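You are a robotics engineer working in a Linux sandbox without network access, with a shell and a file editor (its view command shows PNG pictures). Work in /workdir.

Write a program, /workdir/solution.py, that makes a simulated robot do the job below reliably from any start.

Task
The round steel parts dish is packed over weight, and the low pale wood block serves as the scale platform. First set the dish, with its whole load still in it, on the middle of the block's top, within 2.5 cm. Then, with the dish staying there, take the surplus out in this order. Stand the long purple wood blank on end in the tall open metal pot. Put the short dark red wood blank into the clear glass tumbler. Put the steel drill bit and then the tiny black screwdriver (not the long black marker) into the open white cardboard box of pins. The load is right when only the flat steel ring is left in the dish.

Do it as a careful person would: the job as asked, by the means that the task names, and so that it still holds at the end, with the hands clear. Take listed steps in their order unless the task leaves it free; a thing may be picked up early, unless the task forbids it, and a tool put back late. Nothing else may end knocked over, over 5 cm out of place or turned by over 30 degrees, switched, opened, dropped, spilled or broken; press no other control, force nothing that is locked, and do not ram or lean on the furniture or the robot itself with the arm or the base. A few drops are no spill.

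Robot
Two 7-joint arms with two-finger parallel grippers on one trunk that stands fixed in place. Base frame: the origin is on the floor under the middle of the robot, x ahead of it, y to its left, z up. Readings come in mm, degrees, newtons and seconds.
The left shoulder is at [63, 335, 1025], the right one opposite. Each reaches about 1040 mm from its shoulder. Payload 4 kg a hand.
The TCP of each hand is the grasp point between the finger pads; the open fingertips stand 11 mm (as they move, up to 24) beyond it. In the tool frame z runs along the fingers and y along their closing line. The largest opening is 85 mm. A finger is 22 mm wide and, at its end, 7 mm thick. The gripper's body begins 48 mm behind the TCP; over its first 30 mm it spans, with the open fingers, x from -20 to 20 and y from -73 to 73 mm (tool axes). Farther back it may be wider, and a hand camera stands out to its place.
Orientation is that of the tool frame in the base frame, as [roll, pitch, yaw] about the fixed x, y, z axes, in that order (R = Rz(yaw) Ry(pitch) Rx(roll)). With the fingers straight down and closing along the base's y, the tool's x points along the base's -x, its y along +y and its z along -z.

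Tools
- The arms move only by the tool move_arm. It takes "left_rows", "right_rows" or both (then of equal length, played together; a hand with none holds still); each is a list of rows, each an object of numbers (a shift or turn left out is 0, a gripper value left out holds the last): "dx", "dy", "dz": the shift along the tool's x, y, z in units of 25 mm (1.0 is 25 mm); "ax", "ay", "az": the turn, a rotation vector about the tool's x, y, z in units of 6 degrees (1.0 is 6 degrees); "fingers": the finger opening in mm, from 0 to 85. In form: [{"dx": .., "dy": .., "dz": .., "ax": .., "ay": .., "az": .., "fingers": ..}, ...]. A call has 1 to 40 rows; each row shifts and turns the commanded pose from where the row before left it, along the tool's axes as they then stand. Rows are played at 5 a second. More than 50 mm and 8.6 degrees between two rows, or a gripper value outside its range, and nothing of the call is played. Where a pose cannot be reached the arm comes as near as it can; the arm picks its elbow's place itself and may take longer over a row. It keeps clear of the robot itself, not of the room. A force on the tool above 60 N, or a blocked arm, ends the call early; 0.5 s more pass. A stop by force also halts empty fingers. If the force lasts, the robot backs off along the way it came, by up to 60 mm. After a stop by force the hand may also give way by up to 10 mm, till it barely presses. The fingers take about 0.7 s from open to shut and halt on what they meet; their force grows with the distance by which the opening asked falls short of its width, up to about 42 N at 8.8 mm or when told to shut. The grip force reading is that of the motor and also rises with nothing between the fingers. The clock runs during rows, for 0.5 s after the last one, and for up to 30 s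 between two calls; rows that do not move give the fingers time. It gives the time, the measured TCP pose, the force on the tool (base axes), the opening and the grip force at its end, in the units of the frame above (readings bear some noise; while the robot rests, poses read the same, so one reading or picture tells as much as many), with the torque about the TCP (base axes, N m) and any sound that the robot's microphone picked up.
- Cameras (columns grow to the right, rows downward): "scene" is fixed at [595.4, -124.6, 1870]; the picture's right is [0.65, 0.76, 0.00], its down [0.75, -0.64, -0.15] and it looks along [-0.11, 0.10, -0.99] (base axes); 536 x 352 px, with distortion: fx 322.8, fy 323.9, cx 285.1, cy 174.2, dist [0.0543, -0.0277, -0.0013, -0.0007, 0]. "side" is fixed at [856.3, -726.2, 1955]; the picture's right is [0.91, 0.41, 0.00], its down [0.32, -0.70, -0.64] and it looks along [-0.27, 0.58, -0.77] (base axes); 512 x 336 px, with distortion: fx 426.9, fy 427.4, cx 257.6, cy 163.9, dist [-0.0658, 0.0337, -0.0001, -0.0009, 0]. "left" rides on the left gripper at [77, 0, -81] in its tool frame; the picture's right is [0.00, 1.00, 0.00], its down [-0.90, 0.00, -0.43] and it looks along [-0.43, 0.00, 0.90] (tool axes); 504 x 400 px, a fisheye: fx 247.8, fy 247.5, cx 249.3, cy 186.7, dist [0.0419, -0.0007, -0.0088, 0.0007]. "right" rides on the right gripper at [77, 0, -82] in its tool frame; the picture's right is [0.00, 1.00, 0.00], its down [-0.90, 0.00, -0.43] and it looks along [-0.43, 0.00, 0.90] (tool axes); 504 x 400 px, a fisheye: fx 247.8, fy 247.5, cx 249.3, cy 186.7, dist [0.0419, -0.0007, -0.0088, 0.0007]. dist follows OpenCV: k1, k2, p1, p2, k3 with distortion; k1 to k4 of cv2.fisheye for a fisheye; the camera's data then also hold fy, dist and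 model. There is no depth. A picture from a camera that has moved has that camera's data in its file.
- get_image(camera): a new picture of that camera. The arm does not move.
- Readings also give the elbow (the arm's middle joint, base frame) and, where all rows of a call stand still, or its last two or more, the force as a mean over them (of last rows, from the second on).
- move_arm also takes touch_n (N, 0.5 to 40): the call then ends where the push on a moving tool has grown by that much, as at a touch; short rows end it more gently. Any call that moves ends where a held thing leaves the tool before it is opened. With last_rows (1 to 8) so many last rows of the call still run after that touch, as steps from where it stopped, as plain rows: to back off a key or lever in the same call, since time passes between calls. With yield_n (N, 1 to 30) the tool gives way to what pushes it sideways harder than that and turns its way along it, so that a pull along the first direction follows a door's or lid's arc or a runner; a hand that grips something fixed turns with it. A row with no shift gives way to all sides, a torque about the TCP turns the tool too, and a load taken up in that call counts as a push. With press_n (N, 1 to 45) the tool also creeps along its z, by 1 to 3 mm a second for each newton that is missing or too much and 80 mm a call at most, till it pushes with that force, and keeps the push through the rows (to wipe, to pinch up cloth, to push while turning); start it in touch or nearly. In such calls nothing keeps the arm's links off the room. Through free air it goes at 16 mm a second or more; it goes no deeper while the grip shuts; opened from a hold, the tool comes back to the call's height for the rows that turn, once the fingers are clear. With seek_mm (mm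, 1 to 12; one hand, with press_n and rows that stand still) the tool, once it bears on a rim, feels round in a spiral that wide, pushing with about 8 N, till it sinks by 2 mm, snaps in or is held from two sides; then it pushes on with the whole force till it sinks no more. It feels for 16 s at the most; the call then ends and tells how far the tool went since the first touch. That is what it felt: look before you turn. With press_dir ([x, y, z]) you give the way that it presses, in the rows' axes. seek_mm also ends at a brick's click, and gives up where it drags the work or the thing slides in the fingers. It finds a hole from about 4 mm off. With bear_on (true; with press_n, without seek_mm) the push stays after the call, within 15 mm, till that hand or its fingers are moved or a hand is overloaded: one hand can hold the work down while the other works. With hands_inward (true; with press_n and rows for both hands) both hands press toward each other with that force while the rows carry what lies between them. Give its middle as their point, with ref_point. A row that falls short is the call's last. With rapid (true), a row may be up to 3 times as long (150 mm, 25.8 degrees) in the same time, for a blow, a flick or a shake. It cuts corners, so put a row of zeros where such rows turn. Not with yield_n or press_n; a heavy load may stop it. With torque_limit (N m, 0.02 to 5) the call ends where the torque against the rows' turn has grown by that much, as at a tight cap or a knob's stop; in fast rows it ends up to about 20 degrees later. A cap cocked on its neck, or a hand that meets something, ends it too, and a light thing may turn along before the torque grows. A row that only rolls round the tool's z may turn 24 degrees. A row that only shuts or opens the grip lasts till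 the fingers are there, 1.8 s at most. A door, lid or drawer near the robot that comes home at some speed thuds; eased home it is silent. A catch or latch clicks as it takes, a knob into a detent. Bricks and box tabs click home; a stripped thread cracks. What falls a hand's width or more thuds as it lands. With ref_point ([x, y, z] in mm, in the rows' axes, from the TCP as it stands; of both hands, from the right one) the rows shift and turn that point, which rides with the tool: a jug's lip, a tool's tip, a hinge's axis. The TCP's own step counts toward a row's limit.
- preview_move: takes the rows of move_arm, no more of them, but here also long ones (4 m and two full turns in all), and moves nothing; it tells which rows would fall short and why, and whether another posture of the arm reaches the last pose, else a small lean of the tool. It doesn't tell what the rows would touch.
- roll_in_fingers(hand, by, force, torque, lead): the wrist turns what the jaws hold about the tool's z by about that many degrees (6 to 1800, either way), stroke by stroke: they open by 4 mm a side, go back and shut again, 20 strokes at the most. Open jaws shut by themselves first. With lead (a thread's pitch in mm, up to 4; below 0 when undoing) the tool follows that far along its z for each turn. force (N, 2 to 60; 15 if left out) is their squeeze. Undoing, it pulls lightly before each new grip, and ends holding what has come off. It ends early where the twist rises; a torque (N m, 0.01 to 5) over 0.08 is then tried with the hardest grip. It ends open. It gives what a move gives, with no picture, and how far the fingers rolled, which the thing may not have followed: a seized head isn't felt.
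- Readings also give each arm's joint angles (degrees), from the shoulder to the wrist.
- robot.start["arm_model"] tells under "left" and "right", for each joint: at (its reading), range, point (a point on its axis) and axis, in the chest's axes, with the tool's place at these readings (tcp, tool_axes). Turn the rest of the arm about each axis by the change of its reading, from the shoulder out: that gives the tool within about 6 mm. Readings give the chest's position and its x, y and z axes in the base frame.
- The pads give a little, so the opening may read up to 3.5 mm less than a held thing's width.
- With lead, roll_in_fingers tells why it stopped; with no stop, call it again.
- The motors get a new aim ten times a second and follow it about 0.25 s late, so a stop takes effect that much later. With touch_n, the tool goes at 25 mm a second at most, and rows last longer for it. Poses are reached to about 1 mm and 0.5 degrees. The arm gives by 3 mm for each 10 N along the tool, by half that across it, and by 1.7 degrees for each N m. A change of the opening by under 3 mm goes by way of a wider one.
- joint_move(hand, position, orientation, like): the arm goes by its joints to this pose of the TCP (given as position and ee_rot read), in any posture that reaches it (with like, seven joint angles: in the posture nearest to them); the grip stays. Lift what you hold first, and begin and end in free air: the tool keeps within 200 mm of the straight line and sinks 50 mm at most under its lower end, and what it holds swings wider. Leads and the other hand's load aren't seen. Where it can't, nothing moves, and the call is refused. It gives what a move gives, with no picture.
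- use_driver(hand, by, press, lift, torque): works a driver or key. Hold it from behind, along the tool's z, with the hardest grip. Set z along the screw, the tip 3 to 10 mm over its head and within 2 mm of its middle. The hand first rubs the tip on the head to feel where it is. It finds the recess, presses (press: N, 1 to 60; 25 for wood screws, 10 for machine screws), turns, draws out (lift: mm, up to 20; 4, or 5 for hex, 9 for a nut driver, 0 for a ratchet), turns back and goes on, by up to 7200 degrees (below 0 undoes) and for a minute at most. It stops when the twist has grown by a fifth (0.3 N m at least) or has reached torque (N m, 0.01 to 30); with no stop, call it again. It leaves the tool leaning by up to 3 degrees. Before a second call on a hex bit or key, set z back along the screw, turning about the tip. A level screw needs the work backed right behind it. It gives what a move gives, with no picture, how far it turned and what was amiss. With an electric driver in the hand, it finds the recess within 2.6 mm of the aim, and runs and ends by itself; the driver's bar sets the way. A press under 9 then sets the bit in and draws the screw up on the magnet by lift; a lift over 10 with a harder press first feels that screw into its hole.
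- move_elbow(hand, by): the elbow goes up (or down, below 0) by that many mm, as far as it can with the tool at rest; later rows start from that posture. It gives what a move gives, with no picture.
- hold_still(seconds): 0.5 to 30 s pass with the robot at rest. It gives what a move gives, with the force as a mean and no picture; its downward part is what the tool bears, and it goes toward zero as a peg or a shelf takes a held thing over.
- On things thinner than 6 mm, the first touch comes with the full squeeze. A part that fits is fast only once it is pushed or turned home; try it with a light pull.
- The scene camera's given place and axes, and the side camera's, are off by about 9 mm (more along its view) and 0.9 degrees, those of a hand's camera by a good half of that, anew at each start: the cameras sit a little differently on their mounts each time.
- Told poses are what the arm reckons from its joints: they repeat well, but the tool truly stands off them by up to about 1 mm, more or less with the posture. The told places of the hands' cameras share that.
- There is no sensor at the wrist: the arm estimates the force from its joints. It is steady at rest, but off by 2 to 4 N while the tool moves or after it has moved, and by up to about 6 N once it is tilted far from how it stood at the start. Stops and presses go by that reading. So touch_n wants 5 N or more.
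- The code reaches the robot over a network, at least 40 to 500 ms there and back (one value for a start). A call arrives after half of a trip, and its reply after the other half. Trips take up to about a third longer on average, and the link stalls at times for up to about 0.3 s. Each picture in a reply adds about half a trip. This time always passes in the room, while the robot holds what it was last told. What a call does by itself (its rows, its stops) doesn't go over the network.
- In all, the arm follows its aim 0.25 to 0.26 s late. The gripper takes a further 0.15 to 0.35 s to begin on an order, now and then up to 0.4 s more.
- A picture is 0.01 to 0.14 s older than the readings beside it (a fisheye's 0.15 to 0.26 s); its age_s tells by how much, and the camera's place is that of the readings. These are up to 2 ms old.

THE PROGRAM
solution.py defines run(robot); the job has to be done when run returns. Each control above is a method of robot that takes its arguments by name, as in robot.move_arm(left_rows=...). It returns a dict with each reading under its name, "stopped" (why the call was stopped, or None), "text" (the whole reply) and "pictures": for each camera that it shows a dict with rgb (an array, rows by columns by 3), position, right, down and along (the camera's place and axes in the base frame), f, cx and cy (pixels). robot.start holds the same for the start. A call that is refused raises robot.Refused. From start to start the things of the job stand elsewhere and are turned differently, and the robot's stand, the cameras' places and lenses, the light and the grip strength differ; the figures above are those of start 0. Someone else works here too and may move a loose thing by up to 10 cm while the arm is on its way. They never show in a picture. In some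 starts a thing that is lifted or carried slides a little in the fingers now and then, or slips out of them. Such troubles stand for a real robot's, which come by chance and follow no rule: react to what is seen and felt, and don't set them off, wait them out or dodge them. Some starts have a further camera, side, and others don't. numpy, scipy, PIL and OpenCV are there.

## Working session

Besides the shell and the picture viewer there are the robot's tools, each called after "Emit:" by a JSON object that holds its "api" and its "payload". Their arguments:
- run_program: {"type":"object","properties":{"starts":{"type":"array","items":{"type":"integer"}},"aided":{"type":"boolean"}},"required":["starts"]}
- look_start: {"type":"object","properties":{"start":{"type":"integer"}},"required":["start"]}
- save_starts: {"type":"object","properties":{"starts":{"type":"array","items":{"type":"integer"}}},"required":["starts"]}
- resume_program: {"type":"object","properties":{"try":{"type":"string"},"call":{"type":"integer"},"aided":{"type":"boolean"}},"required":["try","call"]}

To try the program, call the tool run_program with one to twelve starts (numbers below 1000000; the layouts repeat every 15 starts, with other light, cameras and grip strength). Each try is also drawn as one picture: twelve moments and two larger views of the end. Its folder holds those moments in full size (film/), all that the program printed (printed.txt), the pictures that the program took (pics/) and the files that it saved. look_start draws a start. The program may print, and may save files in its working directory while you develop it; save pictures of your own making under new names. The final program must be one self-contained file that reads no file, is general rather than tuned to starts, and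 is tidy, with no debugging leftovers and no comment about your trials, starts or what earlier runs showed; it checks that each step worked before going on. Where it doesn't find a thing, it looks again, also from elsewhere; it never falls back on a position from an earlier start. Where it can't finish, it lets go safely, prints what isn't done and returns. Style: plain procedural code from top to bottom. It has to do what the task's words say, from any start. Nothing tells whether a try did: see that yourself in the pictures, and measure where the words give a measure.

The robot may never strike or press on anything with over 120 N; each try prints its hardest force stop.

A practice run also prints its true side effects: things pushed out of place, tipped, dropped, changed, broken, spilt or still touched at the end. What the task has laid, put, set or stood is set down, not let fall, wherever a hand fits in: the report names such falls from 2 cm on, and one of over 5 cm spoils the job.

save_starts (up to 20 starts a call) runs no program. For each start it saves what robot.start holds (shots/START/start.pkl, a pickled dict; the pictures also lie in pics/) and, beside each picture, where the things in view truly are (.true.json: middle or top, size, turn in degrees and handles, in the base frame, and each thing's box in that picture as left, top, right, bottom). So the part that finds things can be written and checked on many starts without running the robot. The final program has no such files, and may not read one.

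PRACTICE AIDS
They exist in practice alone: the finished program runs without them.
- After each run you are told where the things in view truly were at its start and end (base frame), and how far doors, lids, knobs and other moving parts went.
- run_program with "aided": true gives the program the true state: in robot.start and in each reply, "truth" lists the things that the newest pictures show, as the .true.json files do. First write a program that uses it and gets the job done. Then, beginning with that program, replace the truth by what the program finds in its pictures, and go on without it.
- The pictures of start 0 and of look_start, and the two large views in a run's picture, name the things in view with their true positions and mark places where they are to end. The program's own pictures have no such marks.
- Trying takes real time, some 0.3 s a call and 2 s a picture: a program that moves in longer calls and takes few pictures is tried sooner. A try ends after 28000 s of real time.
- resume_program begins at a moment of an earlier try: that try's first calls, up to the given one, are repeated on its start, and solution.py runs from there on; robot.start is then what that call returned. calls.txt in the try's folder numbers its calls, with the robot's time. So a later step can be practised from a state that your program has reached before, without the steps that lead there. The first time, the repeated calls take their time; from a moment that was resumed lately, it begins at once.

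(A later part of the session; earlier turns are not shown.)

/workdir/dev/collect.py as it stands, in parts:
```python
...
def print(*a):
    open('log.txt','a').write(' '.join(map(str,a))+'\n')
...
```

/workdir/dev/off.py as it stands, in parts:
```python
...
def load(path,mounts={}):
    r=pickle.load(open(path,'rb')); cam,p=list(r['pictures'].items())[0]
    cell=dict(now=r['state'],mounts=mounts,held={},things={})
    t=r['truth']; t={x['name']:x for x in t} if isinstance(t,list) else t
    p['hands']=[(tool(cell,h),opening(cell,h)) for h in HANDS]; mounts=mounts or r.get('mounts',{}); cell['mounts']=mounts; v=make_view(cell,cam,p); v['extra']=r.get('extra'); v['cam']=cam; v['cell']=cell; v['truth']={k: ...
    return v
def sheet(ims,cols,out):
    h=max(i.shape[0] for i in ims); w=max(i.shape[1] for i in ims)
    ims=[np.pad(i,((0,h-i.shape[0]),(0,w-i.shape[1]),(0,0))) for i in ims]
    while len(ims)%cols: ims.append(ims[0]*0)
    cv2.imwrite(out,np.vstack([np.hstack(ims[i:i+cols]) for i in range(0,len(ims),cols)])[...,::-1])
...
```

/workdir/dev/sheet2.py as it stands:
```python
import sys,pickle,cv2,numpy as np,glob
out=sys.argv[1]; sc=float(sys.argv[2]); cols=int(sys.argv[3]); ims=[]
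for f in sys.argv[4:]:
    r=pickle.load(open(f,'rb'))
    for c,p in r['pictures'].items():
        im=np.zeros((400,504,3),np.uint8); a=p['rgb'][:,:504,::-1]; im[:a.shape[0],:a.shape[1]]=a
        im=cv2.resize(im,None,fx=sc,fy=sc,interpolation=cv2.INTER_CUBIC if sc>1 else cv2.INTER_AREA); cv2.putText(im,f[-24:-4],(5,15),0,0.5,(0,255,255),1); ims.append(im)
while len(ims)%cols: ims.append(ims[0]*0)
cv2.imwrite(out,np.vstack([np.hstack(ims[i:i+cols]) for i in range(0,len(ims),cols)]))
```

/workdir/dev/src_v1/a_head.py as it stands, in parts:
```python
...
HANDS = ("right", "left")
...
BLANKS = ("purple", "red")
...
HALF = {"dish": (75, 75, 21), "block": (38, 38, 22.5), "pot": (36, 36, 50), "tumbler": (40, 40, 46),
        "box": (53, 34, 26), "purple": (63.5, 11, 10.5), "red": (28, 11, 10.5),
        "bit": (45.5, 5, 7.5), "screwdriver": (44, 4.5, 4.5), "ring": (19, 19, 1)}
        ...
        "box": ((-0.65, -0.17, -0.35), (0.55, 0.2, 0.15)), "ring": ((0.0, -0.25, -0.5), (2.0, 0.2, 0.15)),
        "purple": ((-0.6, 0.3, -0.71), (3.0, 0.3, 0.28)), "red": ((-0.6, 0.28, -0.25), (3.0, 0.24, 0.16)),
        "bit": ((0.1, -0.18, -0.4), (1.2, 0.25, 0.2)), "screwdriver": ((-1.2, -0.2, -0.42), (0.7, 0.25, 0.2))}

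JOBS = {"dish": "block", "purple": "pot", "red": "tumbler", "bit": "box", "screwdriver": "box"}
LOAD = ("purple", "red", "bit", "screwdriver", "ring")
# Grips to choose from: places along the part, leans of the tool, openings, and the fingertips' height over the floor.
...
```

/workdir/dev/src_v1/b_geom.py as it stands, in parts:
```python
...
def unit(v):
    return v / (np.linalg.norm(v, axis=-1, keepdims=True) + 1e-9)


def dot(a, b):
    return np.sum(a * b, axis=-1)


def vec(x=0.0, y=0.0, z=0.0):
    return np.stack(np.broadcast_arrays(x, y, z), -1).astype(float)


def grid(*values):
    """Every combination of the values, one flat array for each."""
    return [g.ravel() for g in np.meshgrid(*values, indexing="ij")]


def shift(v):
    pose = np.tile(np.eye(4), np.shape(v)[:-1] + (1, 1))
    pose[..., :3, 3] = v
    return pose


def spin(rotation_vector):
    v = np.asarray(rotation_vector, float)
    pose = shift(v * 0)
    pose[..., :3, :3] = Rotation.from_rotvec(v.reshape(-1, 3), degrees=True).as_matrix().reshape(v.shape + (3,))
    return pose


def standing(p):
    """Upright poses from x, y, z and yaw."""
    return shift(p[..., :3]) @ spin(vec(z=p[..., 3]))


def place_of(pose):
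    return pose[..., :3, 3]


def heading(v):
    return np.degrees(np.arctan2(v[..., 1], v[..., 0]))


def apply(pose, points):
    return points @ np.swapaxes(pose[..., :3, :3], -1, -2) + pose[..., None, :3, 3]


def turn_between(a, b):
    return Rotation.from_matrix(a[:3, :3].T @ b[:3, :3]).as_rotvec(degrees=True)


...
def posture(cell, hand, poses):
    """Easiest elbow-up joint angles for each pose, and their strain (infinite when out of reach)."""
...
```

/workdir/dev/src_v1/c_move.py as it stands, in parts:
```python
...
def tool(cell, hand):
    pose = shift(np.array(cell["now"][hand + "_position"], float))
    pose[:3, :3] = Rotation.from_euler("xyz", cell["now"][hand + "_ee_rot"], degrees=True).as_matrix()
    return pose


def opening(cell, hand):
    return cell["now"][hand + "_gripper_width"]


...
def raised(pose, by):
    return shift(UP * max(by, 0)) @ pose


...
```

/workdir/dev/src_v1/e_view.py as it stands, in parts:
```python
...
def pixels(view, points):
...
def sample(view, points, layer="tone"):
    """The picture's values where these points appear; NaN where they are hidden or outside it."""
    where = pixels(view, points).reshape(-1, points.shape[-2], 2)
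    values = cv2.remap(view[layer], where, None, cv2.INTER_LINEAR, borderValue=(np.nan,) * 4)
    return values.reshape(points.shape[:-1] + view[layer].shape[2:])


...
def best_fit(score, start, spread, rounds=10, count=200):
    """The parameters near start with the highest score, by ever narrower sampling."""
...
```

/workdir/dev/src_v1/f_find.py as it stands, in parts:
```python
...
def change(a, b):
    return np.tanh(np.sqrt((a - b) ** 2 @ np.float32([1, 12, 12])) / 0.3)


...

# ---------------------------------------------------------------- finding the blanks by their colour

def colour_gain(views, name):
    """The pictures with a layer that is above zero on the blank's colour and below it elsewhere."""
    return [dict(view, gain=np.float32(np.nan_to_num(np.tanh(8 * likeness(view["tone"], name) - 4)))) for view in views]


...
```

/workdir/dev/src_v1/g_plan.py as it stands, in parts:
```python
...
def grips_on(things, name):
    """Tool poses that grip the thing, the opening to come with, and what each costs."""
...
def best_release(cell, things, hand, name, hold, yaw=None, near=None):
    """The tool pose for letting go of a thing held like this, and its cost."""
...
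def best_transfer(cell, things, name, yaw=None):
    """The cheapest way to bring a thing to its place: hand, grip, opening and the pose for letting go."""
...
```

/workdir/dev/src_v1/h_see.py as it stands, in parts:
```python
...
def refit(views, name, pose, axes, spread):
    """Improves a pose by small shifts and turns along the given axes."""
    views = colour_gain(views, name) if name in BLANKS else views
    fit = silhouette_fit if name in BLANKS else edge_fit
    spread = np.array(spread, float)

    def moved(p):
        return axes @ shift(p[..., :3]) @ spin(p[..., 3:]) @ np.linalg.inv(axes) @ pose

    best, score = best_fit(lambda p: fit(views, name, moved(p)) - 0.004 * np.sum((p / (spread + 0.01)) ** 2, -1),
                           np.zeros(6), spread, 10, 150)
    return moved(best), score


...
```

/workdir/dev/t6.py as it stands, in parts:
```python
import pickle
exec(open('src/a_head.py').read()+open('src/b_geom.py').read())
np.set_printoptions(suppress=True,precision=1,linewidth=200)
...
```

View /tmp/a.png

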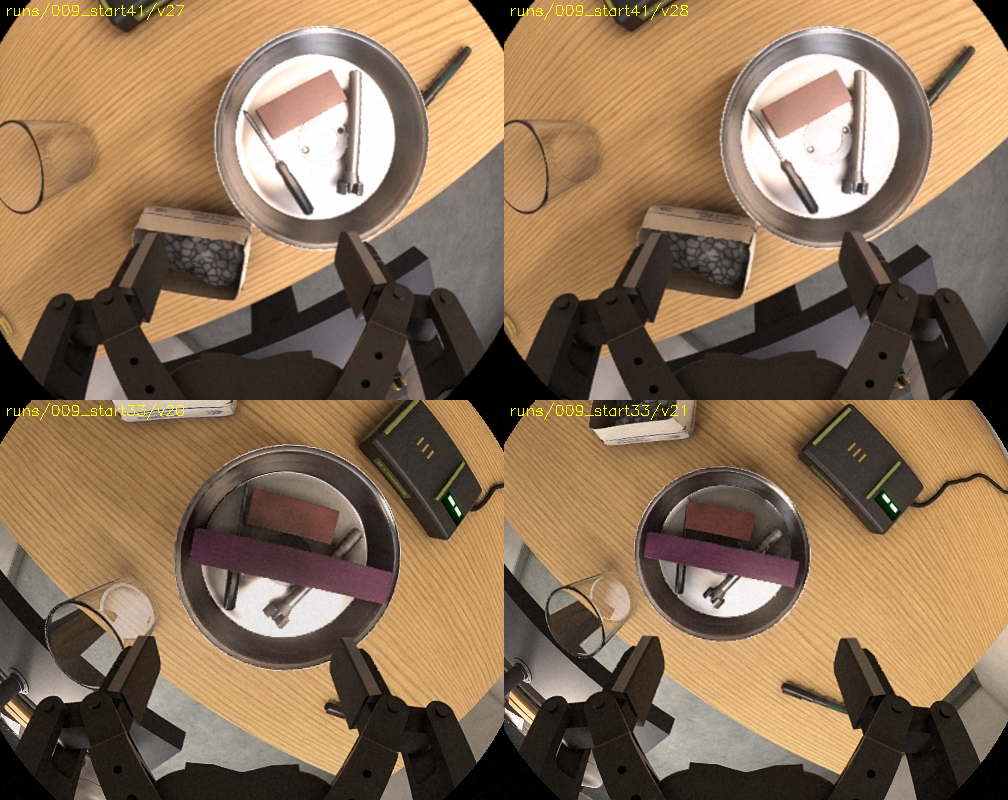

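```bash
cd /workdir && python3 - <<'EOF'
import re
s=open('src/f_find.py').read()
i=s.index('# ---------------------------------------------------------------- finding the blanks')
s=s[:i]+'''# ---------------------------------------------------------------- finding the blanks by hue and edges

def colour(tones, name):
    """Above zero on the blank's hue, even where glare has paled it, and below zero elsewhere."""
    local = (tones - np.float32(GREY)) @ np.float32(spin(vec(HUE[name]))[:3, :3])
    return np.tanh((local[..., 1] - 1.5 * np.abs(local[..., 2]) - 0.12) / 0.06)


def blank_edges(name):
    """Points on a blank's twelve edges, the edges' directions, and the two faces that meet there."""
    parts = []
    for axis, count in enumerate((int(HALF[name][0] / 5), 4, 4)):
        along, a, b = grid(np.linspace(-1, 1, 2 * count + 1)[1::2], (-1, 1), (-1, 1))
        parts.append(np.roll([vec(along, a, b), vec(1, 0 * a), vec(0, a, b)], axis, -1))
    points, ways, faces = np.concatenate(parts, 1)
    return points * HALF[name], ways, faces


def blank_fit(views, name, poses, blur=1.0):
    """How well the pictures show the blank's visible edges with its colour inside them, up to about 1."""
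    points, ways, faces = blank_edges(name)
    total = 0.0
    for view in views:
        sight = apply(np.linalg.inv(poses), place_of(view["pose"])[None]) - points
        shown, across = (sight * faces > 0).sum(-1), np.cross(ways, unit(sight))
        gap = blur * 1.5 * np.linalg.norm(sight, axis=-1) / view["f"] * np.sign(dot(across, faces))
        on, outer, inner = (sample(view, apply(poses, points + way * gap[..., None] * unit(across))) for way in (0, 1, -1))
        mark = (change(on, outer) + change(on, inner)) / 2 - 0.15
        mark += 0.15 * (colour(inner, name) + np.where(shown == 2, 1, -1) * colour(outer, name))
        total += np.nansum(mark * np.linalg.norm(across, axis=-1) * np.array([0, 1, 0.5])[shown], -1)
    return 2 * total / (len(points) * len(views))


def colour_patch(views, name, z, low, high):
    """The x, y of the largest patch of the blank's colour, in the pictures laid flat at height z."""
    xs, ys = (np.arange(a, b, 2.0) for a, b in zip(low, high))
    flat = np.nan_to_num([colour(sample(view, vec(xs[:, None], ys, z)), name) for view in views])
    mask = cv2.morphologyEx(np.uint8(flat.sum(0) + flat.max(0) > 0.3), cv2.MORPH_OPEN, np.ones((4, 4)))
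    _, labels, stats, _ = cv2.connectedComponentsWithStats(mask)
    rows, columns = np.nonzero(labels == (1 + stats[1:, cv2.CC_STAT_AREA].argmax() if len(stats) > 1 else -1))
    return np.c_[xs[rows], ys[columns]]


def find_blank(views, name, floor, low, high):
    """Pose and fit of a blank that lies on or leans over a floor, within a rectangle."""
    patch = colour_patch(views, name, floor + 25, np.subtract(low, 30), np.add(high, 30))
    if not len(patch):
        return np.eye(4), 0.0
    yaw = heading(np.linalg.eigh(np.cov(patch.T))[1][:, 1])

    def pose(p):
        return standing(p) @ spin(vec(y=p[..., 4]))

    def score(p, blur):
        underside = p[:, 2] - HALF[name][2] - HALF[name][0] * np.abs(np.sin(np.radians(p[:, 4])))
        return blank_fit(views, name, pose(p), blur) - 0.03 * np.maximum(floor - underside, 0)

    rough = [best_fit(lambda p: score(p, 2.5), [*patch.mean(0), floor + 17, yaw + turn, 0], [wide, wide, 6, wide, 4], 6, 250)
             for turn, wide in ((0, 4), (0, 12), (90, 12))]
    best, fit = best_fit(lambda p: score(p, 1), max(rough, key=lambda fit: fit[1])[0], [1.5, 1.5, 3, 1, 3], 10, 150)
    return pose(best), fit
'''
open('src/f_find.py','w').write(s)
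s=open('src/a_head.py').read()
s=s.replace('''        "purple": ((-0.6, 0.3, -0.71), (3.0, 0.3, 0.28)), "red": ((-0.6, 0.28, -0.25), (3.0, 0.24, 0.16)),
''','')
s=s.replace('''
JOBS = {''','''# The tone of grey, and the direction in which each blank's tone lies from it.
GREY = (0.0, -0.13, -0.33)
HUE = {"purple": -43, "red": 13}

JOBS = {''')
open('src/a_head.py','w').write(s)
s=open('src/h_see.py').read()
s=s.replace('''    views = colour_gain(views, name) if name in BLANKS else views
    fit = silhouette_fit if name in BLANKS else edge_fit
''','''    fit = blank_fit if name in BLANKS else edge_fit
''')
s=s.replace('''    best, score = best_fit(lambda p: fit(views, name, moved(p)) - 0.004 * np.sum((p / (spread + 0.01)) ** 2, -1),
                           np.zeros(6), spread, 10, 150)
    return moved(best), score
''','''    def score(p, blur):
        return fit(views, name, moved(p), blur) - 0.004 * np.sum((p / (spread + 0.01)) ** 2, -1)

    rough, _ = best_fit(lambda p: score(p, 2.5), np.zeros(6), 1.5 * spread, 5, 300)
    best, best_score = best_fit(lambda p: score(p, 1), rough, spread / 2, 8, 150)
    return moved(best), best_score
''')
open('src/h_see.py','w').write(s)
EOF
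cat > dev/q3.py <<'EOF'
exec(open('/workdir/dev/off.py').read())
ix=pickle.load(open('/workdir/dev/index.pkl','rb'))
mode=sys.argv[1]; names=sys.argv[2].split(',')
np.set_printoptions(precision=1,suppress=True,linewidth=200)
for n in names:
  res=[]
  for e in ix:
    w=e['where']
    if mode=='hand' and n in e['held'].values():
        v=load(e['path']); h=e['cam']; now=tool(v['cell'],h); prior=now@v['extra']['held'][h][1]
        P,fit=refit([v],n,prior,now@shift(vec(z=15)),(3,0.5,3,2*(n=='dish'),5,0))
        t=v['truth'][n]; err=(place_of(P)-t['centre'])@now[:3,:3]; e0=(place_of(prior)-t['centre'])@now[:3,:3]
        tilt=np.degrees(np.arcsin(abs(P[2,0])))
        print(e['path'][-13:-4],n,len(w),'prior',e0,'now',err,'fit %.2f'%fit,'pitch %.0f'%tilt,'turn',turn_between(prior,P),'true tilt',t['tilt'],'h',np.diff(t['foot_top_z']))
        res.append(err)
    if mode=='hover' and w and w[-1]=='pick:'+n:
        v=load(e['path']); t=v['truth'][n]; prior=v['extra']['things'][n].copy()
        if n=='purple': prior[2,3]=t['centre'][2]
        P,fit=refit([v],n,prior,prior@spin(vec(y=np.degrees(np.arcsin(prior[2,0])))),(2,2,1,0,2*(n=='purple'),1.5))
        err=(place_of(P)-t['centre'])@prior[:3,:3]; e0=(place_of(prior)-t['centre'])@prior[:3,:3]
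        print(e['path'][-13:-4],n,'prior',e0,'now',err,'fit %.2f'%fit,'turn',turn_between(prior,P)); res.append(err)
  res=np.array(res); print(n,'mean',res.mean(0),'sd',res.std(0))
EOF
python3 dev/q3.py hand purple,red
```

```text
tart0/v17 purple 3 prior [-0.   0.9  0.3] now [1.3 0.  6.2] fit 0.57 pitch 88 turn [ 0. -2. -0.] true tilt 90 h [127.]
tart0/v18 purple 2 prior [2.9 0.1 4.9] now [ 3.8 -0.6  8. ] fit 0.59 pitch 87 turn [ 0.  -3.4 -0. ] true tilt 89 h [127.]
art31/v14 purple 3 prior [-2.5  0.2  4.2] now [ 1.5 -0.1  7.8] fit 0.60 pitch 85 turn [ 0.   4.4 -0. ] true tilt 90 h [128.]
art31/v15 purple 2 prior [-0.6  0.1  3.8] now [ 1.4 -0.3  7.4] fit 0.60 pitch 88 turn [ 0.   2.1 -0. ] true tilt 89 h [128.]
art34/v14 purple 3 prior [1.3 0.3 1.3] now [-0.7  0.1  1.7] fit 0.29 pitch 89 turn [ 0.  -0.4  0. ] true tilt 90 h [127.]
art35/v17 purple 3 prior [-6.  -0.9  6.3] now [ 0.7  0.8 12.7] fit 0.57 pitch 87 turn [-0.   3.6 -0. ] true tilt 90 h [128.]
art35/v18 purple 2 prior [-0.8 -0.3  6.3] now [ 2.4  1.  13.6] fit 0.59 pitch 89 turn [-0.   1.1 -0. ] true tilt 90 h [127.]
art36/v22 purple 3 prior [-1.3 -0.3 -2.5] now [ 0.  -0.2  7.3] fit 0.56 pitch 88 turn [0.  1.9 0. ] true tilt 90 h [128.]
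art36/v23 purple 2 prior [-1.7 -0.8  1.5] now [-0.  -0.8  7.4] fit 0.58 pitch 88 turn [-0. -2. -0.] true tilt 90 h [127.]
art37/v19 purple 3 prior [-5.7  0.3  4.9] now [-0.   0.   8.7] fit 0.58 pitch 84 turn [ 0.   6.1 -0. ] true tilt 90 h [128.]
art37/v20 purple 2 prior [-2.7  0.4  3.2] now [0.7 0.3 8.6] fit 0.59 pitch 88 turn [ 0.   2.3 -0. ] true tilt 90 h [128.]
art38/v14 purple 3 prior [ 1.5 -1.   2.7] now [-0.1 -1.5  2. ] fit 0.17 pitch 87 turn [0.  2.7 0. ] true tilt 90 h [127.]
art38/v15 purple 2 prior [ 9.7 -0.8 13.2] now [13.6 -1.2 19.5] fit 0.23 pitch 83 turn [-0.  -6.8 -0. ] true tilt 90 h [129.]
art38/v16 purple 3 prior [ 9.6 -0.6 13.3] now [14.2 -1.3 19.5] fit 0.23 pitch 83 turn [-0.  -6.7 -0. ] true tilt 90 h [128.]
art39/v14 purple 3 prior [-2.5  0.5 -0.3] now [ 0.2 -1.3  5.2] fit 0.56 pitch 89 turn [ 0.  -0.6  0. ] true tilt 90 h [127.]
art39/v15 purple 2 prior [-0.1 -1.1  1.5] now [ 1.1 -1.7  6.3] fit 0.61 pitch 89 turn [ 0. -1.  0.] true tilt 90 h [127.]
art40/v14 purple 3 prior [-3.2  0.6 -1.5] now [-1.1 -1.4  6.7] fit 0.50 pitch 89 turn [-0.  -0.7 -0. ] true tilt 90 h [128.]
art40/v15 purple 2 prior [-1.5 -0.8  2.8] now [ 0.1 -2.1 10. ] fit 0.57 pitch 89 turn [-0.  -0.7 -0. ] true tilt 90 h [127.]
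art41/v23 purple 3 prior [-4.3  0.1  7.7] now [1.8 1.8 9.3] fit 0.57 pitch 85 turn [ 0.   4.5 -0. ] true tilt 90 h [128.]
art41/v24 purple 2 prior [1.  1.9 5.4] now [ 3.5  2.7 11. ] fit 0.62 pitch 90 turn [-0.  -0.4  0. ] true tilt 90 h [128.]
art43/v14 purple 3 prior [-3.8  0.4  1.2] now [-0.3  1.5  6.8] fit 0.61 pitch 87 turn [-0.   2.6 -0. ] true tilt 90 h [128.]
art43/v15 purple 2 prior [-1.4  1.   2. ] now [0.4 1.8 5.8] fit 0.61 pitch 88 turn [-0.   2.2 -0. ] true tilt 90 h [127.]
purple mean [ 2.  -0.1  8.7] sd [3.9 1.3 4.4]
tart0/v23 red 3 prior [-1.7 -0.   0.1] now [-1.3 -0.   1.6] fit 0.46 pitch 45 turn [ 0.  -0.2  0. ] true tilt 45 h [55.]
tart0/v24 red 2 prior [-1.5  0.1  1. ] now [-2.5 -0.   3.4] fit 0.45 pitch 44 turn [ 0.  -1.5  0. ] true tilt 44 h [54.]
art31/v20 red 3 prior [-3.4 -1.3  0.2] now [-3.3 -0.6  4.5] fit 0.48 pitch 43 turn [ 0.  -2.2  0. ] true tilt 44 h [54.]
art31/v21 red 2 prior [-2.1 -0.8  2. ] now [-3.5 -0.6  5.1] fit 0.48 pitch 43 turn [ 0. -2.  0.] true tilt 44 h [54.]
art35/v23 red 3 prior [-2.1 -0.4  2.4] now [-3.  -0.6  4.4] fit 0.44 pitch 45 turn [-0.  -0.5 -0. ] true tilt 45 h [55.]
art35/v24 red 2 prior [-3.4  0.3  2.9] now [-3.1 -0.   3.7] fit 0.43 pitch 44 turn [-0.  -1.5 -0. ] true tilt 44 h [54.]
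art36/v28 red 3 prior [-1.2 -0.4 -0.6] now [-0.5 -0.4  1.5] fit 0.44 pitch 45 turn [ 0.  -0.5  0. ] true tilt 46 h [55.]
art36/v29 red 2 prior [-0.4 -0.4 -0.1] now [-1.5 -0.2  1.6] fit 0.43 pitch 43 turn [ 0.  -1.7  0. ] true tilt 44 h [54.]
art37/v25 red 3 prior [-1.8 -0.3 -4.9] now [-1.1  0.3  1.4] fit 0.49 pitch 49 turn [-0.   3.5 -0. ] true tilt 49 h [56.]
art37/v26 red 2 prior [ 0.6 -0.2 -3. ] now [-1.3  0.2  1.3] fit 0.51 pitch 43 turn [ 0.  -2.3  0. ] true tilt 42 h [53.]
art39/v20 red 3 prior [ 3.9  1.2 -3. ] now [ 0.7  1.3 -1.3] fit 0.39 pitch 48 turn [0.  2.9 0. ] true tilt 46 h [55.]
art39/v21 red 2 prior [ 1.8  1.5 -2.9] now [ 0.7  1.5 -0.3] fit 0.35 pitch 44 turn [-0.  -1.7 -0. ] true tilt 42 h [53.]
art40/v20 red 3 prior [ 2.5  1.5 -3. ] now [-1.1  0.6  0.9] fit 0.42 pitch 44 turn [-0.  -0.2  0. ] true tilt 44 h [54.]
art40/v21 red 2 prior [ 1.   1.5 -4.7] now [ 1.   1.4 -0.9] fit 0.37 pitch 48 turn [ 0.   2.8 -0. ] true tilt 46 h [55.]
red mean [-1.4  0.2  1.9] sd [1.5 0.7 2. ]
```

```bash
cd /workdir && cat > dev/q4.py <<'EOF'
exec(open('/workdir/dev/off.py').read())
def draw(v,name,P,col,im,sc):
    pts,_,_=blank_edges(name)
    for u,w in pixels(v,apply(P,pts)): cv2.circle(im,(int((u+.5)*sc),int((w+.5)*sc)),1,col,-1)
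ims=[]
for f,n in (('009_start36/v23','purple'),('009_start43/v15','purple'),('009_start31/v21','red')):
    v=load(f'/workdir/runs/{f}.pkl'); h=v['cam']; now=tool(v['cell'],h); prior=now@v['extra']['held'][h][1]
    T=prior.copy(); T[:3,3]=v['truth'][n]['centre']
    im=cv2.resize(v['rgb'],None,fx=3,fy=3,interpolation=cv2.INTER_CUBIC); im=np.uint8(255*(im/255.)**.6)
    draw(v,n,T,(0,255,0),im,3); ims.append(im[:1000,550:950]); print(opening(v['cell'],h), place_of(np.linalg.inv(now)@v['pose']))
sheet(ims,3,'/tmp/a.png')
EOF
python3 dev/q4.py
```

```text
20.9 [ 71.27  -0.25 -79.77]
20.8 [ 77.21   0.77 -81.61]
22.4 [ 79.23   5.02 -91.28]
```

View /tmp/a.png

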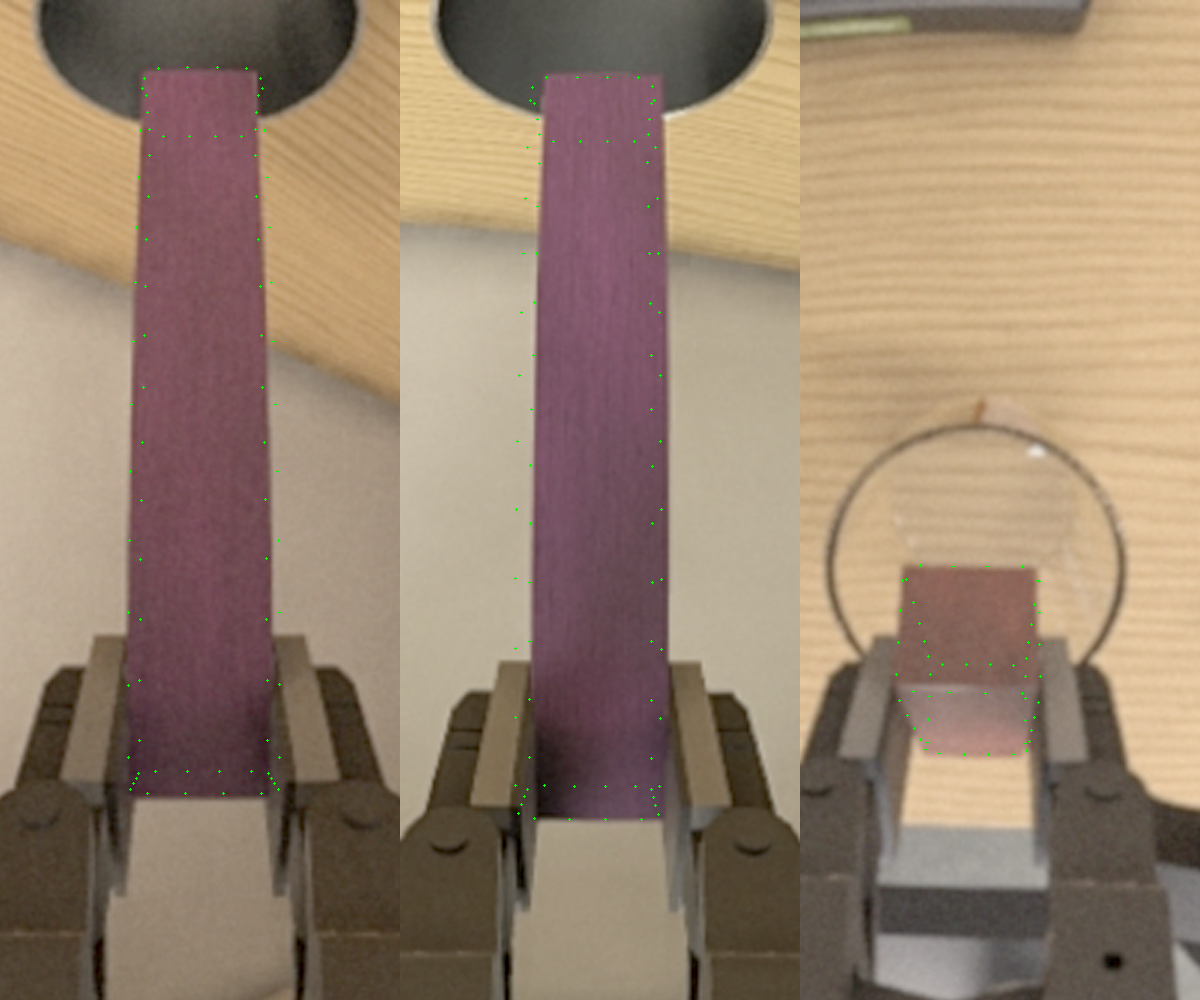

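```bash
cd /workdir && sed -i 's/"purple": (63.5, 11, 10.5), "red": (28, 11, 10.5),/"purple": (63.5, 10.4, 10.8), "red": (28, 11.1, 11.2),/' src/a_head.py && (python3 dev/q3.py hand purple,red | grep -E "mean|art3[458]" | cut -c1-130) ; python3 dev/q3.py hover purple,red | cut -c1-120
```

```text
art34/v14 purple 3 prior [1.3 0.3 1.3] now [-0.6  0.1  1.7] fit 0.31 pitch 89 turn [ 0.  -0.4  0. ] true tilt 90 h [127.]
art35/v17 purple 3 prior [-6.  -0.9  6.3] now [-3.2  0.5  3.3] fit 0.58 pitch 84 turn [-0.  6. -0.] true tilt 90 h [128.]
art35/v18 purple 2 prior [-0.8 -0.3  6.3] now [1.  0.8 7.7] fit 0.64 pitch 88 turn [-0.   1.7 -0. ] true tilt 90 h [127.]
art38/v14 purple 3 prior [ 1.5 -1.   2.7] now [-0.2 -1.2  2.2] fit 0.18 pitch 88 turn [0.  2.4 0. ] true tilt 90 h [127.]
art38/v15 purple 2 prior [ 9.7 -0.8 13.2] now [13.1 -1.3 20. ] fit 0.23 pitch 83 turn [-0.  -6.9 -0. ] true tilt 90 h [129.]
art38/v16 purple 3 prior [ 9.6 -0.6 13.3] now [13.7 -0.9 20.7] fit 0.24 pitch 83 turn [-0.  -6.7 -0. ] true tilt 90 h [128.]
purple mean [ 0.8 -0.1  3.5] sd [4.2 1.2 5.6]
art35/v23 red 3 prior [-2.1 -0.4  2.4] now [-4.  -0.4  5.5] fit 0.42 pitch 45 turn [0.  0.4 0. ] true tilt 45 h [55.]
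art35/v24 red 2 prior [-3.4  0.3  2.9] now [-3.6  0.   4. ] fit 0.41 pitch 45 turn [0.  0.1 0. ] true tilt 44 h [54.]
red mean [-1.7  0.2  2.2] sd [1.7 0.7 2.4]
tart0/v13 purple prior [-2.7 -1.9 -0.1] now [-0.7 -1.3  0.7] fit 0.75 turn [-0.   2.9  0.1]
tart0/v16 purple prior [-1.4 -1.8 -0.1] now [ 0.3 -0.4  1.1] fit 0.73 turn [-0.  -1.6  0.3]
art31/v13 purple prior [ 0.2 -0.3 -0. ] now [-0.4 -1.9  1.5] fit 0.75 turn [0.  3.3 0.5]
art33/v13 purple prior [-0.9 -3.   0. ] now [-5.  -2.   1.2] fit 0.61 turn [-0.   0.2 -0.1]
art33/v16 purple prior [ 1.6 -0.7  0. ] now [ 0.5 -2.3  1.9] fit 0.74 turn [-0.   3.3  0.3]
art33/v19 purple prior [-1.8 -2.8 -0.1] now [-6.4 -2.3  0.1] fit 0.54 turn [-0.1 -4.3  2. ]
art33/v22 purple prior [ 2. -1.  0.] now [ 0.4 -2.3  1.6] fit 0.76 turn [-0.   2.1  0.8]
art34/v13 purple prior [ 1.8 -2.4  0.1] now [-0.3 -1.3 -0.6] fit 0.62 turn [-0.   1.2  0.2]
art35/v13 purple prior [ 1.2 -0.4 -0. ] now [-2.6 -1.8  1.5] fit 0.54 turn [-0.   2.1 -0. ]
art35/v16 purple prior [ 2.6 -0.6 -0. ] now [ 0.8 -0.2  1. ] fit 0.69 turn [0.  3.2 0.4]
art36/v15 purple prior [ 2.5 -1.5 -0. ] now [-3.9 -1.8  1.8] fit 0.51 turn [-0.  -0.1 -0.4]
art36/v18 purple prior [ 7.3 -1.6  0.2] now [ 1.5 -0.9  1.2] fit 0.71 turn [ 0.   3.4 -0.7]
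art36/v21 purple prior [-0.3 -1.4 -0. ] now [-1.4 -2.5  1.7] fit 0.74 turn [-0.  -1.7  0. ]
art37/v15 purple prior [ 1.2 -0.5  0. ] now [-3.2 -0.7  1.3] fit 0.55 turn [-0.  -0.7  0.7]
art37/v18 purple prior [ 2.5 -0.5 -0.1] now [ 0.1 -0.7  1.4] fit 0.76 turn [-0.   2.6 -0. ]
art38/v13 purple prior [-0.6 -2.5 -0. ] now [-1.8  1.7  0.6] fit 0.48 turn [ 0.  -1.4 -0.5]
art39/v13 purple prior [-0.5 -0.7 -0. ] now [-0.4 -0.5  1.6] fit 0.74 turn [-0.  -2.   0.3]
art40/v13 purple prior [-2.1 -3.  -0.1] now [-1.6 -1.6  1.6] fit 0.72 turn [-0.  -2.3  0.3]
art41/v13 purple prior [3.4 0.2 0.1] now [-2.7 -0.4  1.5] fit 0.53 turn [ 0.  -1.  -0.3]
art41/v16 purple prior [-0.6 -0.7 -0. ] now [-0.1 -0.3  0.8] fit 0.78 turn [ 0.   1.7 -0.4]
art41/v19 purple prior [-3.1 -0.6 -0.1] now [-4.7 -0.3  0.4] fit 0.56 turn [ 0.  -2.  -0.6]
art41/v22 purple prior [-0.7 -0.7 -0. ] now [ 0.  -0.5  0.8] fit 0.78 turn [ 0.   2.2 -0.2]
art43/v13 purple prior [ 2.3 -2.3 -0.1] now [ 0.8 -0.5  1.4] fit 0.75 turn [0.1 3.9 1. ]
purple mean [-1.3 -1.1  1.1] sd [2.1 1.  0.6]
tart0/v22 red prior [1.4 0.8 0.9] now [-0.4  0.6 -1.4] fit 0.74 turn [-0.   0.   1.3]
art31/v19 red prior [-0.4 -0.6  1.9] now [-0.5 -0.6 -0.1] fit 0.68 turn [ 0.  0. -1.]
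art35/v22 red prior [1.4 1.1 0.2] now [ 2.5  0.3 -0.9] fit 0.69 turn [-0.   0.  -1.3]
art36/v27 red prior [0.7 0.1 1.8] now [ 1.3 -0.3 -0.1] fit 0.74 turn [0.  0.  0.3]
art37/v24 red prior [ 0.1 -0.3  4.1] now [-0.6  0.4 -0.4] fit 0.64 turn [-0.  0. -1.]
art39/v19 red prior [ 0.5 -0.3  1.2] now [-1.7 -1.2 -1.4] fit 0.72 turn [-0.  -0.  -0.2]
art40/v19 red prior [-0.4 -0.8  1.7] now [-1.3 -2.   0.2] fit 0.81 turn [ 0.   0.  -2.1]
red mean [-0.1 -0.4 -0.6] sd [1.4 0.9 0.6]
```

```bash
cd /workdir && cat > dev/q5.py <<'EOF'
exec(open('/workdir/dev/off.py').read())
v=load('/workdir/runs/009_start39/v25.pkl'); cell=v['cell']; things=v['extra']['things']
st=pickle.load(open(glob.glob('/workdir/shots/9/start.pkl')[0],'rb'))
cell.update(arms=st['arm_model'],things=things,busy='right',done=[]); cell['failed grips']=[]
for n,p in things.items(): print(n,place_of(p),heading(p[:3,0]).round())
g,w,c=grips_on(things,'bit'); print(c)
for h in HANDS:
    print(h,posture(cell,h,g)[1])
    print([round(best_release(cell,things,h,'bit',np.linalg.inv(x)@things['bit'])[1],1) for x in g])
EOF
python3 dev/q5.py; python3 dev/sheet2.py /tmp/a.png 1.5 2 runs/009_start39/v23.pkl runs/009_start39/v24.pkl
```

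```text
dish [691.95 -93.22 966.14] 0.0
block [690.39 -94.17 922.5 ] 69.0
pot [820.22  19.77 950.  ] 0.0
tumbler [ 692.91 -445.38  946.  ] 0.0
box [539.7   11.81 926.  ] 130.0
purple [820.85  18.95 967.33] 3.0
red [ 693.27 -445.35  950.32] -180.0
screwdriver [711.24 -62.58 963.64] -27.0
bit [ 675.   -110.    966.64] -62.0
[1.61 1.61 0.86 0.86 1.61 1.61 1.61 1.61 0.86 0.86 1.61 1.61 1.61 1.61 0.86 0.86 1.61 1.61]
right [1.92 1.92 0.65 0.65 0.33 0.33 2.22 2.22 0.7  0.7  0.33 0.33 2.58 2.58 0.77 0.77 0.33 0.33]
[np.float64(1.0), np.float64(1.0), np.float64(1.0), np.float64(1.0), np.float64(1.0), np.float64(1.0), np.float64(1.0), np.float64(1.0), np.float64(1.3), np.float64(1.3), np.float64(1.0), np.float64(1.0), np.float64(1.0), np.float64(1.0), np.float64(1.0), np.float64(1.0), np.float64(1.0), np.float64(1.0)]
left [ inf  inf  inf  inf 2.22 3.89  inf  inf  inf  inf  inf  inf  inf  inf  inf  inf  inf  inf]
[np.float64(1.1), np.float64(1.0), np.float64(2.0), np.float64(1.0), np.float64(1.0), np.float64(1.4), np.float64(1.2), np.float64(1.0), np.float64(1.3), np.float64(1.3), np.float64(1.0), np.float64(1.2), np.float64(1.4), np.float64(1.0), np.float64(1.0), np.float64(2.0), np.float64(1.0), np.float64(1.1)]
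```

View /tmp/a.png

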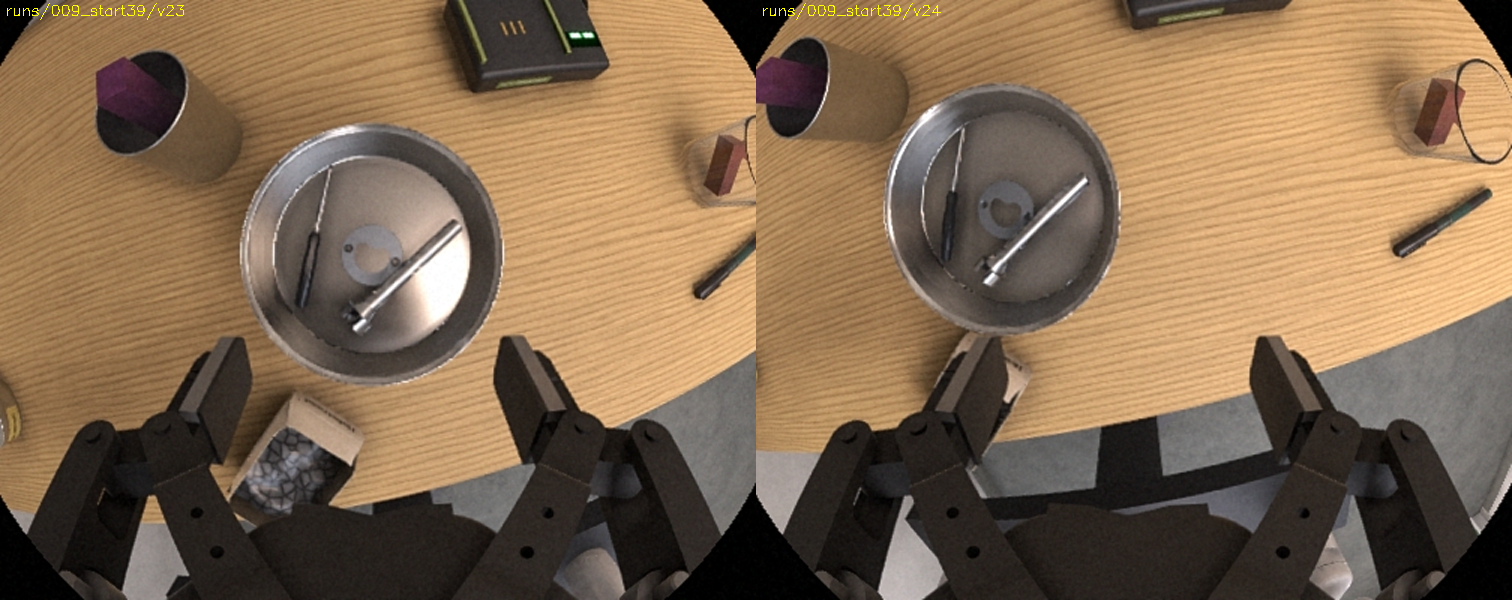

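```bash
cd /workdir && cat >> dev/q5.py <<'EOF'
print(best_transfer(cell,things,'bit'))
EOF
python3 dev/q5.py | tail -12; awk '/do_step red/{f=1} f' runs/009_start39/log.txt | cut -c1-150 | tail -22; ls runs/009_start39; grep -n -i -E "refus|preview" runs/009_start39/calls.txt | tail -5; tail -30 runs/009_start39/calls.txt | cut -c1-150
```

```text
tumbler [ 692.91 -445.38  946.  ] 0.0
box [539.7   11.81 926.  ] 130.0
purple [820.85  18.95 967.33] 3.0
red [ 693.27 -445.35  950.32] -180.0
screwdriver [711.24 -62.58 963.64] -27.0
bit [ 675.   -110.    966.64] -62.0
[1.61 1.61 0.86 0.86 1.61 1.61 1.61 1.61 0.86 0.86 1.61 1.61 1.61 1.61 0.86 0.86 1.61 1.61]
right [1.92 1.92 0.65 0.65 0.33 0.33 2.22 2.22 0.7  0.7  0.33 0.33 2.58 2.58 0.77 0.77 0.33 0.33]
[np.float64(1.0), np.float64(1.0), np.float64(1.0), np.float64(1.0), np.float64(1.0), np.float64(1.0), np.float64(1.0), np.float64(1.0), np.float64(1.3), np.float64(1.3), np.float64(1.0), np.float64(1.0), np.float64(1.0), np.float64(1.0), np.float64(1.0), np.float64(1.0), np.float64(1.0), np.float64(1.0)]
left [ inf  inf  inf  inf 2.22 3.89  inf  inf  inf  inf  inf  inf  inf  inf  inf  inf  inf  inf]
[np.float64(1.1), np.float64(1.0), np.float64(2.0), np.float64(1.0), np.float64(1.0), np.float64(1.4), np.float64(1.2), np.float64(1.0), np.float64(1.3), np.float64(1.3), np.float64(1.0), np.float64(1.2), np.float64(1.4), np.float64(1.0), np.float64(1.0), np.float64(2.0), np.float64(1.0), np.float64(1.1)]
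{'cost': inf}
 205.0 c89 do_step red True =========
 215.0 c95 find_outline v24 dish at [692. -93. 966.] yaw 0 pitch 0 err [1.  0.8 0.1] fit 0.48
 215.0 c95 find_outline v24 screwdriver at [711. -63. 964.] yaw -27 pitch 0 err [ 1.2 -0.6 -0.4] fit 0.33
 215.0 c95 find_outline v24 bit at [ 679. -115.  967.] yaw -62 pitch 0 err [ 3.8 -4.8 -0.4] fit 0.20
 215.0 c95 CHEAT bit -62
 215.0 c95 pick bit NONE
 224.9 c101 find_outline v26 dish at [692. -94. 966.] yaw 0 pitch 0 err [0.8 0.5 0.1] fit 0.47
 224.9 c101 find_outline v26 screwdriver at [710. -62. 964.] yaw -26 pitch 0 err [ 0.1  0.2 -0.4] fit 0.27
 224.9 c101 find_outline v26 bit at [ 677. -110.  967.] yaw -61 pitch 0 err [ 1.7 -0.4 -0.4] fit 0.23
 224.9 c101 pick bit NONE
 234.8 c107 find_outline v28 dish at [692. -94. 966.] yaw 0 pitch 0 err [1.  0.4 0.1] fit 0.49
 234.8 c107 find_outline v28 screwdriver at [711. -62. 964.] yaw -26 pitch 0 err [ 1.1 -0.4 -0.4] fit 0.34
 234.8 c107 find_outline v28 bit at [ 677. -109.  967.] yaw -63 pitch 0 err [ 1.9  0.8 -0.4] fit 0.18
 234.8 c107 pick bit NONE
 244.5 c113 find_outline v30 dish at [692. -93. 966.] yaw 0 pitch 0 err [1.1 0.6 0.1] fit 0.48
 244.5 c113 find_outline v30 screwdriver at [712. -63. 964.] yaw -27 pitch 0 err [ 1.6 -0.6 -0.4] fit 0.30
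 244.5 c113 find_outline v30 bit at [ 677. -111.  967.] yaw -61 pitch 0 err [ 1.5 -0.6 -0.4] fit 0.23
 244.5 c113 pick bit NONE
 244.5 c113 do_step bit False =========
 255.0 c117 END
calls.txt
film
film.png
log.txt
pics
printed.txt
solution.py
v01.pkl
v02.pkl
v03.pkl
v04.pkl
v05.pkl
v06.pkl
v07.pkl
v08.pkl
v09.pkl
v10.pkl
v11.pkl
v12.pkl
v13.pkl
v14.pkl
v15.pkl
v16.pkl
v17.pkl
v18.pkl
v19.pkl
v20.pkl
v21.pkl
v22.pkl
v23.pkl
v24.pkl
v25.pkl
v26.pkl
v27.pkl
v28.pkl
v29.pkl
v30.pkl
v31.pkl
133:133 231.3 s preview_move
137:137 236.8 s preview_move
141:141 240.9 s preview_move
145:145 246.9 s preview_move
149:149 250.9 s preview_move
121 217.4 s preview_move
122 219.4 s move_arm
123 220.5 s move_arm
124 220.9 s get_image
125 221.4 s preview_move
126 223.8 s move_arm
127 224.9 s move_arm
128 225.2 s get_image
129 227.2 s preview_move
130 229.3 s move_arm
131 230.3 s move_arm
132 230.8 s get_image
133 231.3 s preview_move
134 233.8 s move_arm
135 234.8 s move_arm
136 235.1 s get_image
137 236.8 s preview_move
138 238.9 s move_arm
139 240.0 s move_arm
140 240.3 s get_image
141 240.9 s preview_move
142 243.4 s move_arm
143 244.5 s move_arm
144 244.9 s get_image
145 246.9 s preview_move
146 249.1 s move_arm
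147 250.1 s move_arm
148 250.4 s get_image
149 250.9 s preview_move
150 255.0 s move_arm
```

```bash
cd /workdir && cat >> dev/q5.py <<'EOF'
print(posture(cell,'right',raised(g,80)))
print(posture(cell,'right',g)[0])
EOF
python3 dev/q5.py | tail -38; python3 -c "
import pickle
st=pickle.load(open('/workdir/shots/9/start.pkl','rb')); print(st['arm_model']['right'], st['chest position'])
r=pickle.load(open('/workdir/runs/009_start39/v25.pkl','rb')); print(r['state']['chest position'], r['state']['right_joint angles'], r['state']['right_position'], r['state']['right_ee_rot'])"
```

```text
[np.float64(1.1), np.float64(1.0), np.float64(2.0), np.float64(1.0), np.float64(1.0), np.float64(1.4), np.float64(1.2), np.float64(1.0), np.float64(1.3), np.float64(1.3), np.float64(1.0), np.float64(1.2), np.float64(1.4), np.float64(1.0), np.float64(1.0), np.float64(2.0), np.float64(1.0), np.float64(1.1)]
{'cost': inf}
(array([[ 13.49,  62.79,  40.  ,   0.  , -56.81, 119.96, -83.58],
       [ 13.49,  62.79,  40.  ,   0.  , -56.81, 119.96,  96.42],
       [ 20.84,  61.63,  40.  ,   0.  , -40.  , 118.37, -82.84],
       [ 20.84,  61.63,  40.  ,   0.  , -40.  , 118.37,  97.16],
       [ 32.18,  58.28,  41.86,  11.59, -21.97, 110.93, -79.81],
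       [ 32.18,  58.28,  41.86,  11.59, -21.97, 110.93, 100.19],
       [ 12.83,  62.86,  40.  ,   0.  , -56.78, 120.06, -82.9 ],
       [ 12.83,  62.86,  40.  ,   0.  , -56.78, 120.06,  97.1 ],
       [ 20.15,  61.66,  40.  ,  -0.  , -40.  , 118.34, -82.15],
       [ 20.15,  61.66,  40.  ,  -0.  , -40.  , 118.34,  97.85],
       [ 31.48,  58.28,  41.87,  11.6 , -22.01, 110.74, -79.13],
       [ 31.48,  58.28,  41.87,  11.6 , -22.01, 110.74, 100.87],
       [ 12.17,  62.93,  40.  ,  -0.  , -56.74, 120.16, -82.23],
       [ 12.17,  62.93,  40.  ,  -0.  , -56.74, 120.16,  97.77],
       [ 19.45,  61.71,  40.  ,   0.  , -40.  , 118.29, -81.45],
       [ 19.45,  61.71,  40.  ,   0.  , -40.  , 118.29,  98.55],
       [ 30.73,  58.32,  41.84,  11.48, -22.06, 110.62, -78.49],
       [ 30.73,  58.32,  41.84,  11.48, -22.06, 110.62, 101.51]]), array([inf, inf, inf, inf, inf, inf, inf, inf, inf, inf, inf, inf, inf, inf, inf, inf, inf, inf]))
[[ 13.49  57.57  -0.    25.6  -14.76 100.34 -77.71]
 [ 13.49  57.57  -0.    25.6  -14.76 100.34 102.29]
 [ 20.84  53.29   0.    33.04   0.    93.67 -82.84]
 [ 20.84  53.29   0.    33.04   0.    93.67  97.16]
 [ 28.44  52.02  -0.    37.22  15.    90.85 -90.23]
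 [ 28.44  52.02  -0.    37.22  15.    90.85  89.77]
 [ 12.83  58.22   0.    24.19 -14.75 101.23 -77.25]
 [ 12.83  58.22   0.    24.19 -14.75 101.23 102.75]
 [ 20.15  53.55   0.    32.49   0.    93.95 -82.15]
 [ 20.15  53.55   0.    32.49   0.    93.95  97.85]
 [ 27.73  52.02  -0.    37.23  15.    90.66 -89.55]
 [ 27.73  52.02  -0.    37.23  15.    90.66  90.45]
 [ 12.17  58.95  -0.    22.62 -14.76 102.21 -76.83]
 [ 12.17  58.95  -0.    22.62 -14.76 102.21 103.17]
 [ 19.45  53.84  -0.    31.89   0.    94.27 -81.45]
 [ 19.45  53.84  -0.    31.89   0.    94.27  98.55]
 [ 27.02  52.04  -0.    37.19  15.    90.5  -88.86]
 [ 27.02  52.04  -0.    37.19  15.    90.5   91.14]]
{'at': [31.99, 9.4, -5.63, 69.6, 0.87, 101.07, 142.53], 'range': [[-175.0, 175.0], [-126.0, 126.0], [-175.0, 175.0], [2.0, 145.0], [-175.0, 175.0], [-117.0, 117.0], [-175.0, 175.0]], 'point': [[60.0, -330.0, -128.4], [62.8, -334.6, 0.0], [95.4, -321.8, 207.6], [120.7, -298.5, 415.2], [279.4, -169.3, 455.2], [361.9, -106.1, 475.5], [361.6, -105.8, 308.0]], 'axis': [[0.0, 0.0, 1.0], [-0.5298, 0.8481, 0.0], [-0.1386, -0.0866, -0.9866], [-0.6093, 0.7928, 0.016], [-0.7801, -0.5956, -0.1915], [-0.607, 0.7947, 0.0012], [0.0011, -0.0006, 1.0]], 'slides': [False, False, False, False, False, False, False], 'tcp': [361.5, -105.7, 166.0], 'tool_axes': [[-1.0, 0.0016, 0.0011], [0.0016, 1.0, 0.0006], [-0.0011, 0.0006, -1.0]]} [0.1, 0.0, 1024.9]
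[0.0, 0.0, 1024.8] [39.3, 39.9, 41.9, 47.0, -21.8, 90.8, -23.3] [632.4, -117.4, 1092.1] [180.0, -10.0, -14.0]
```

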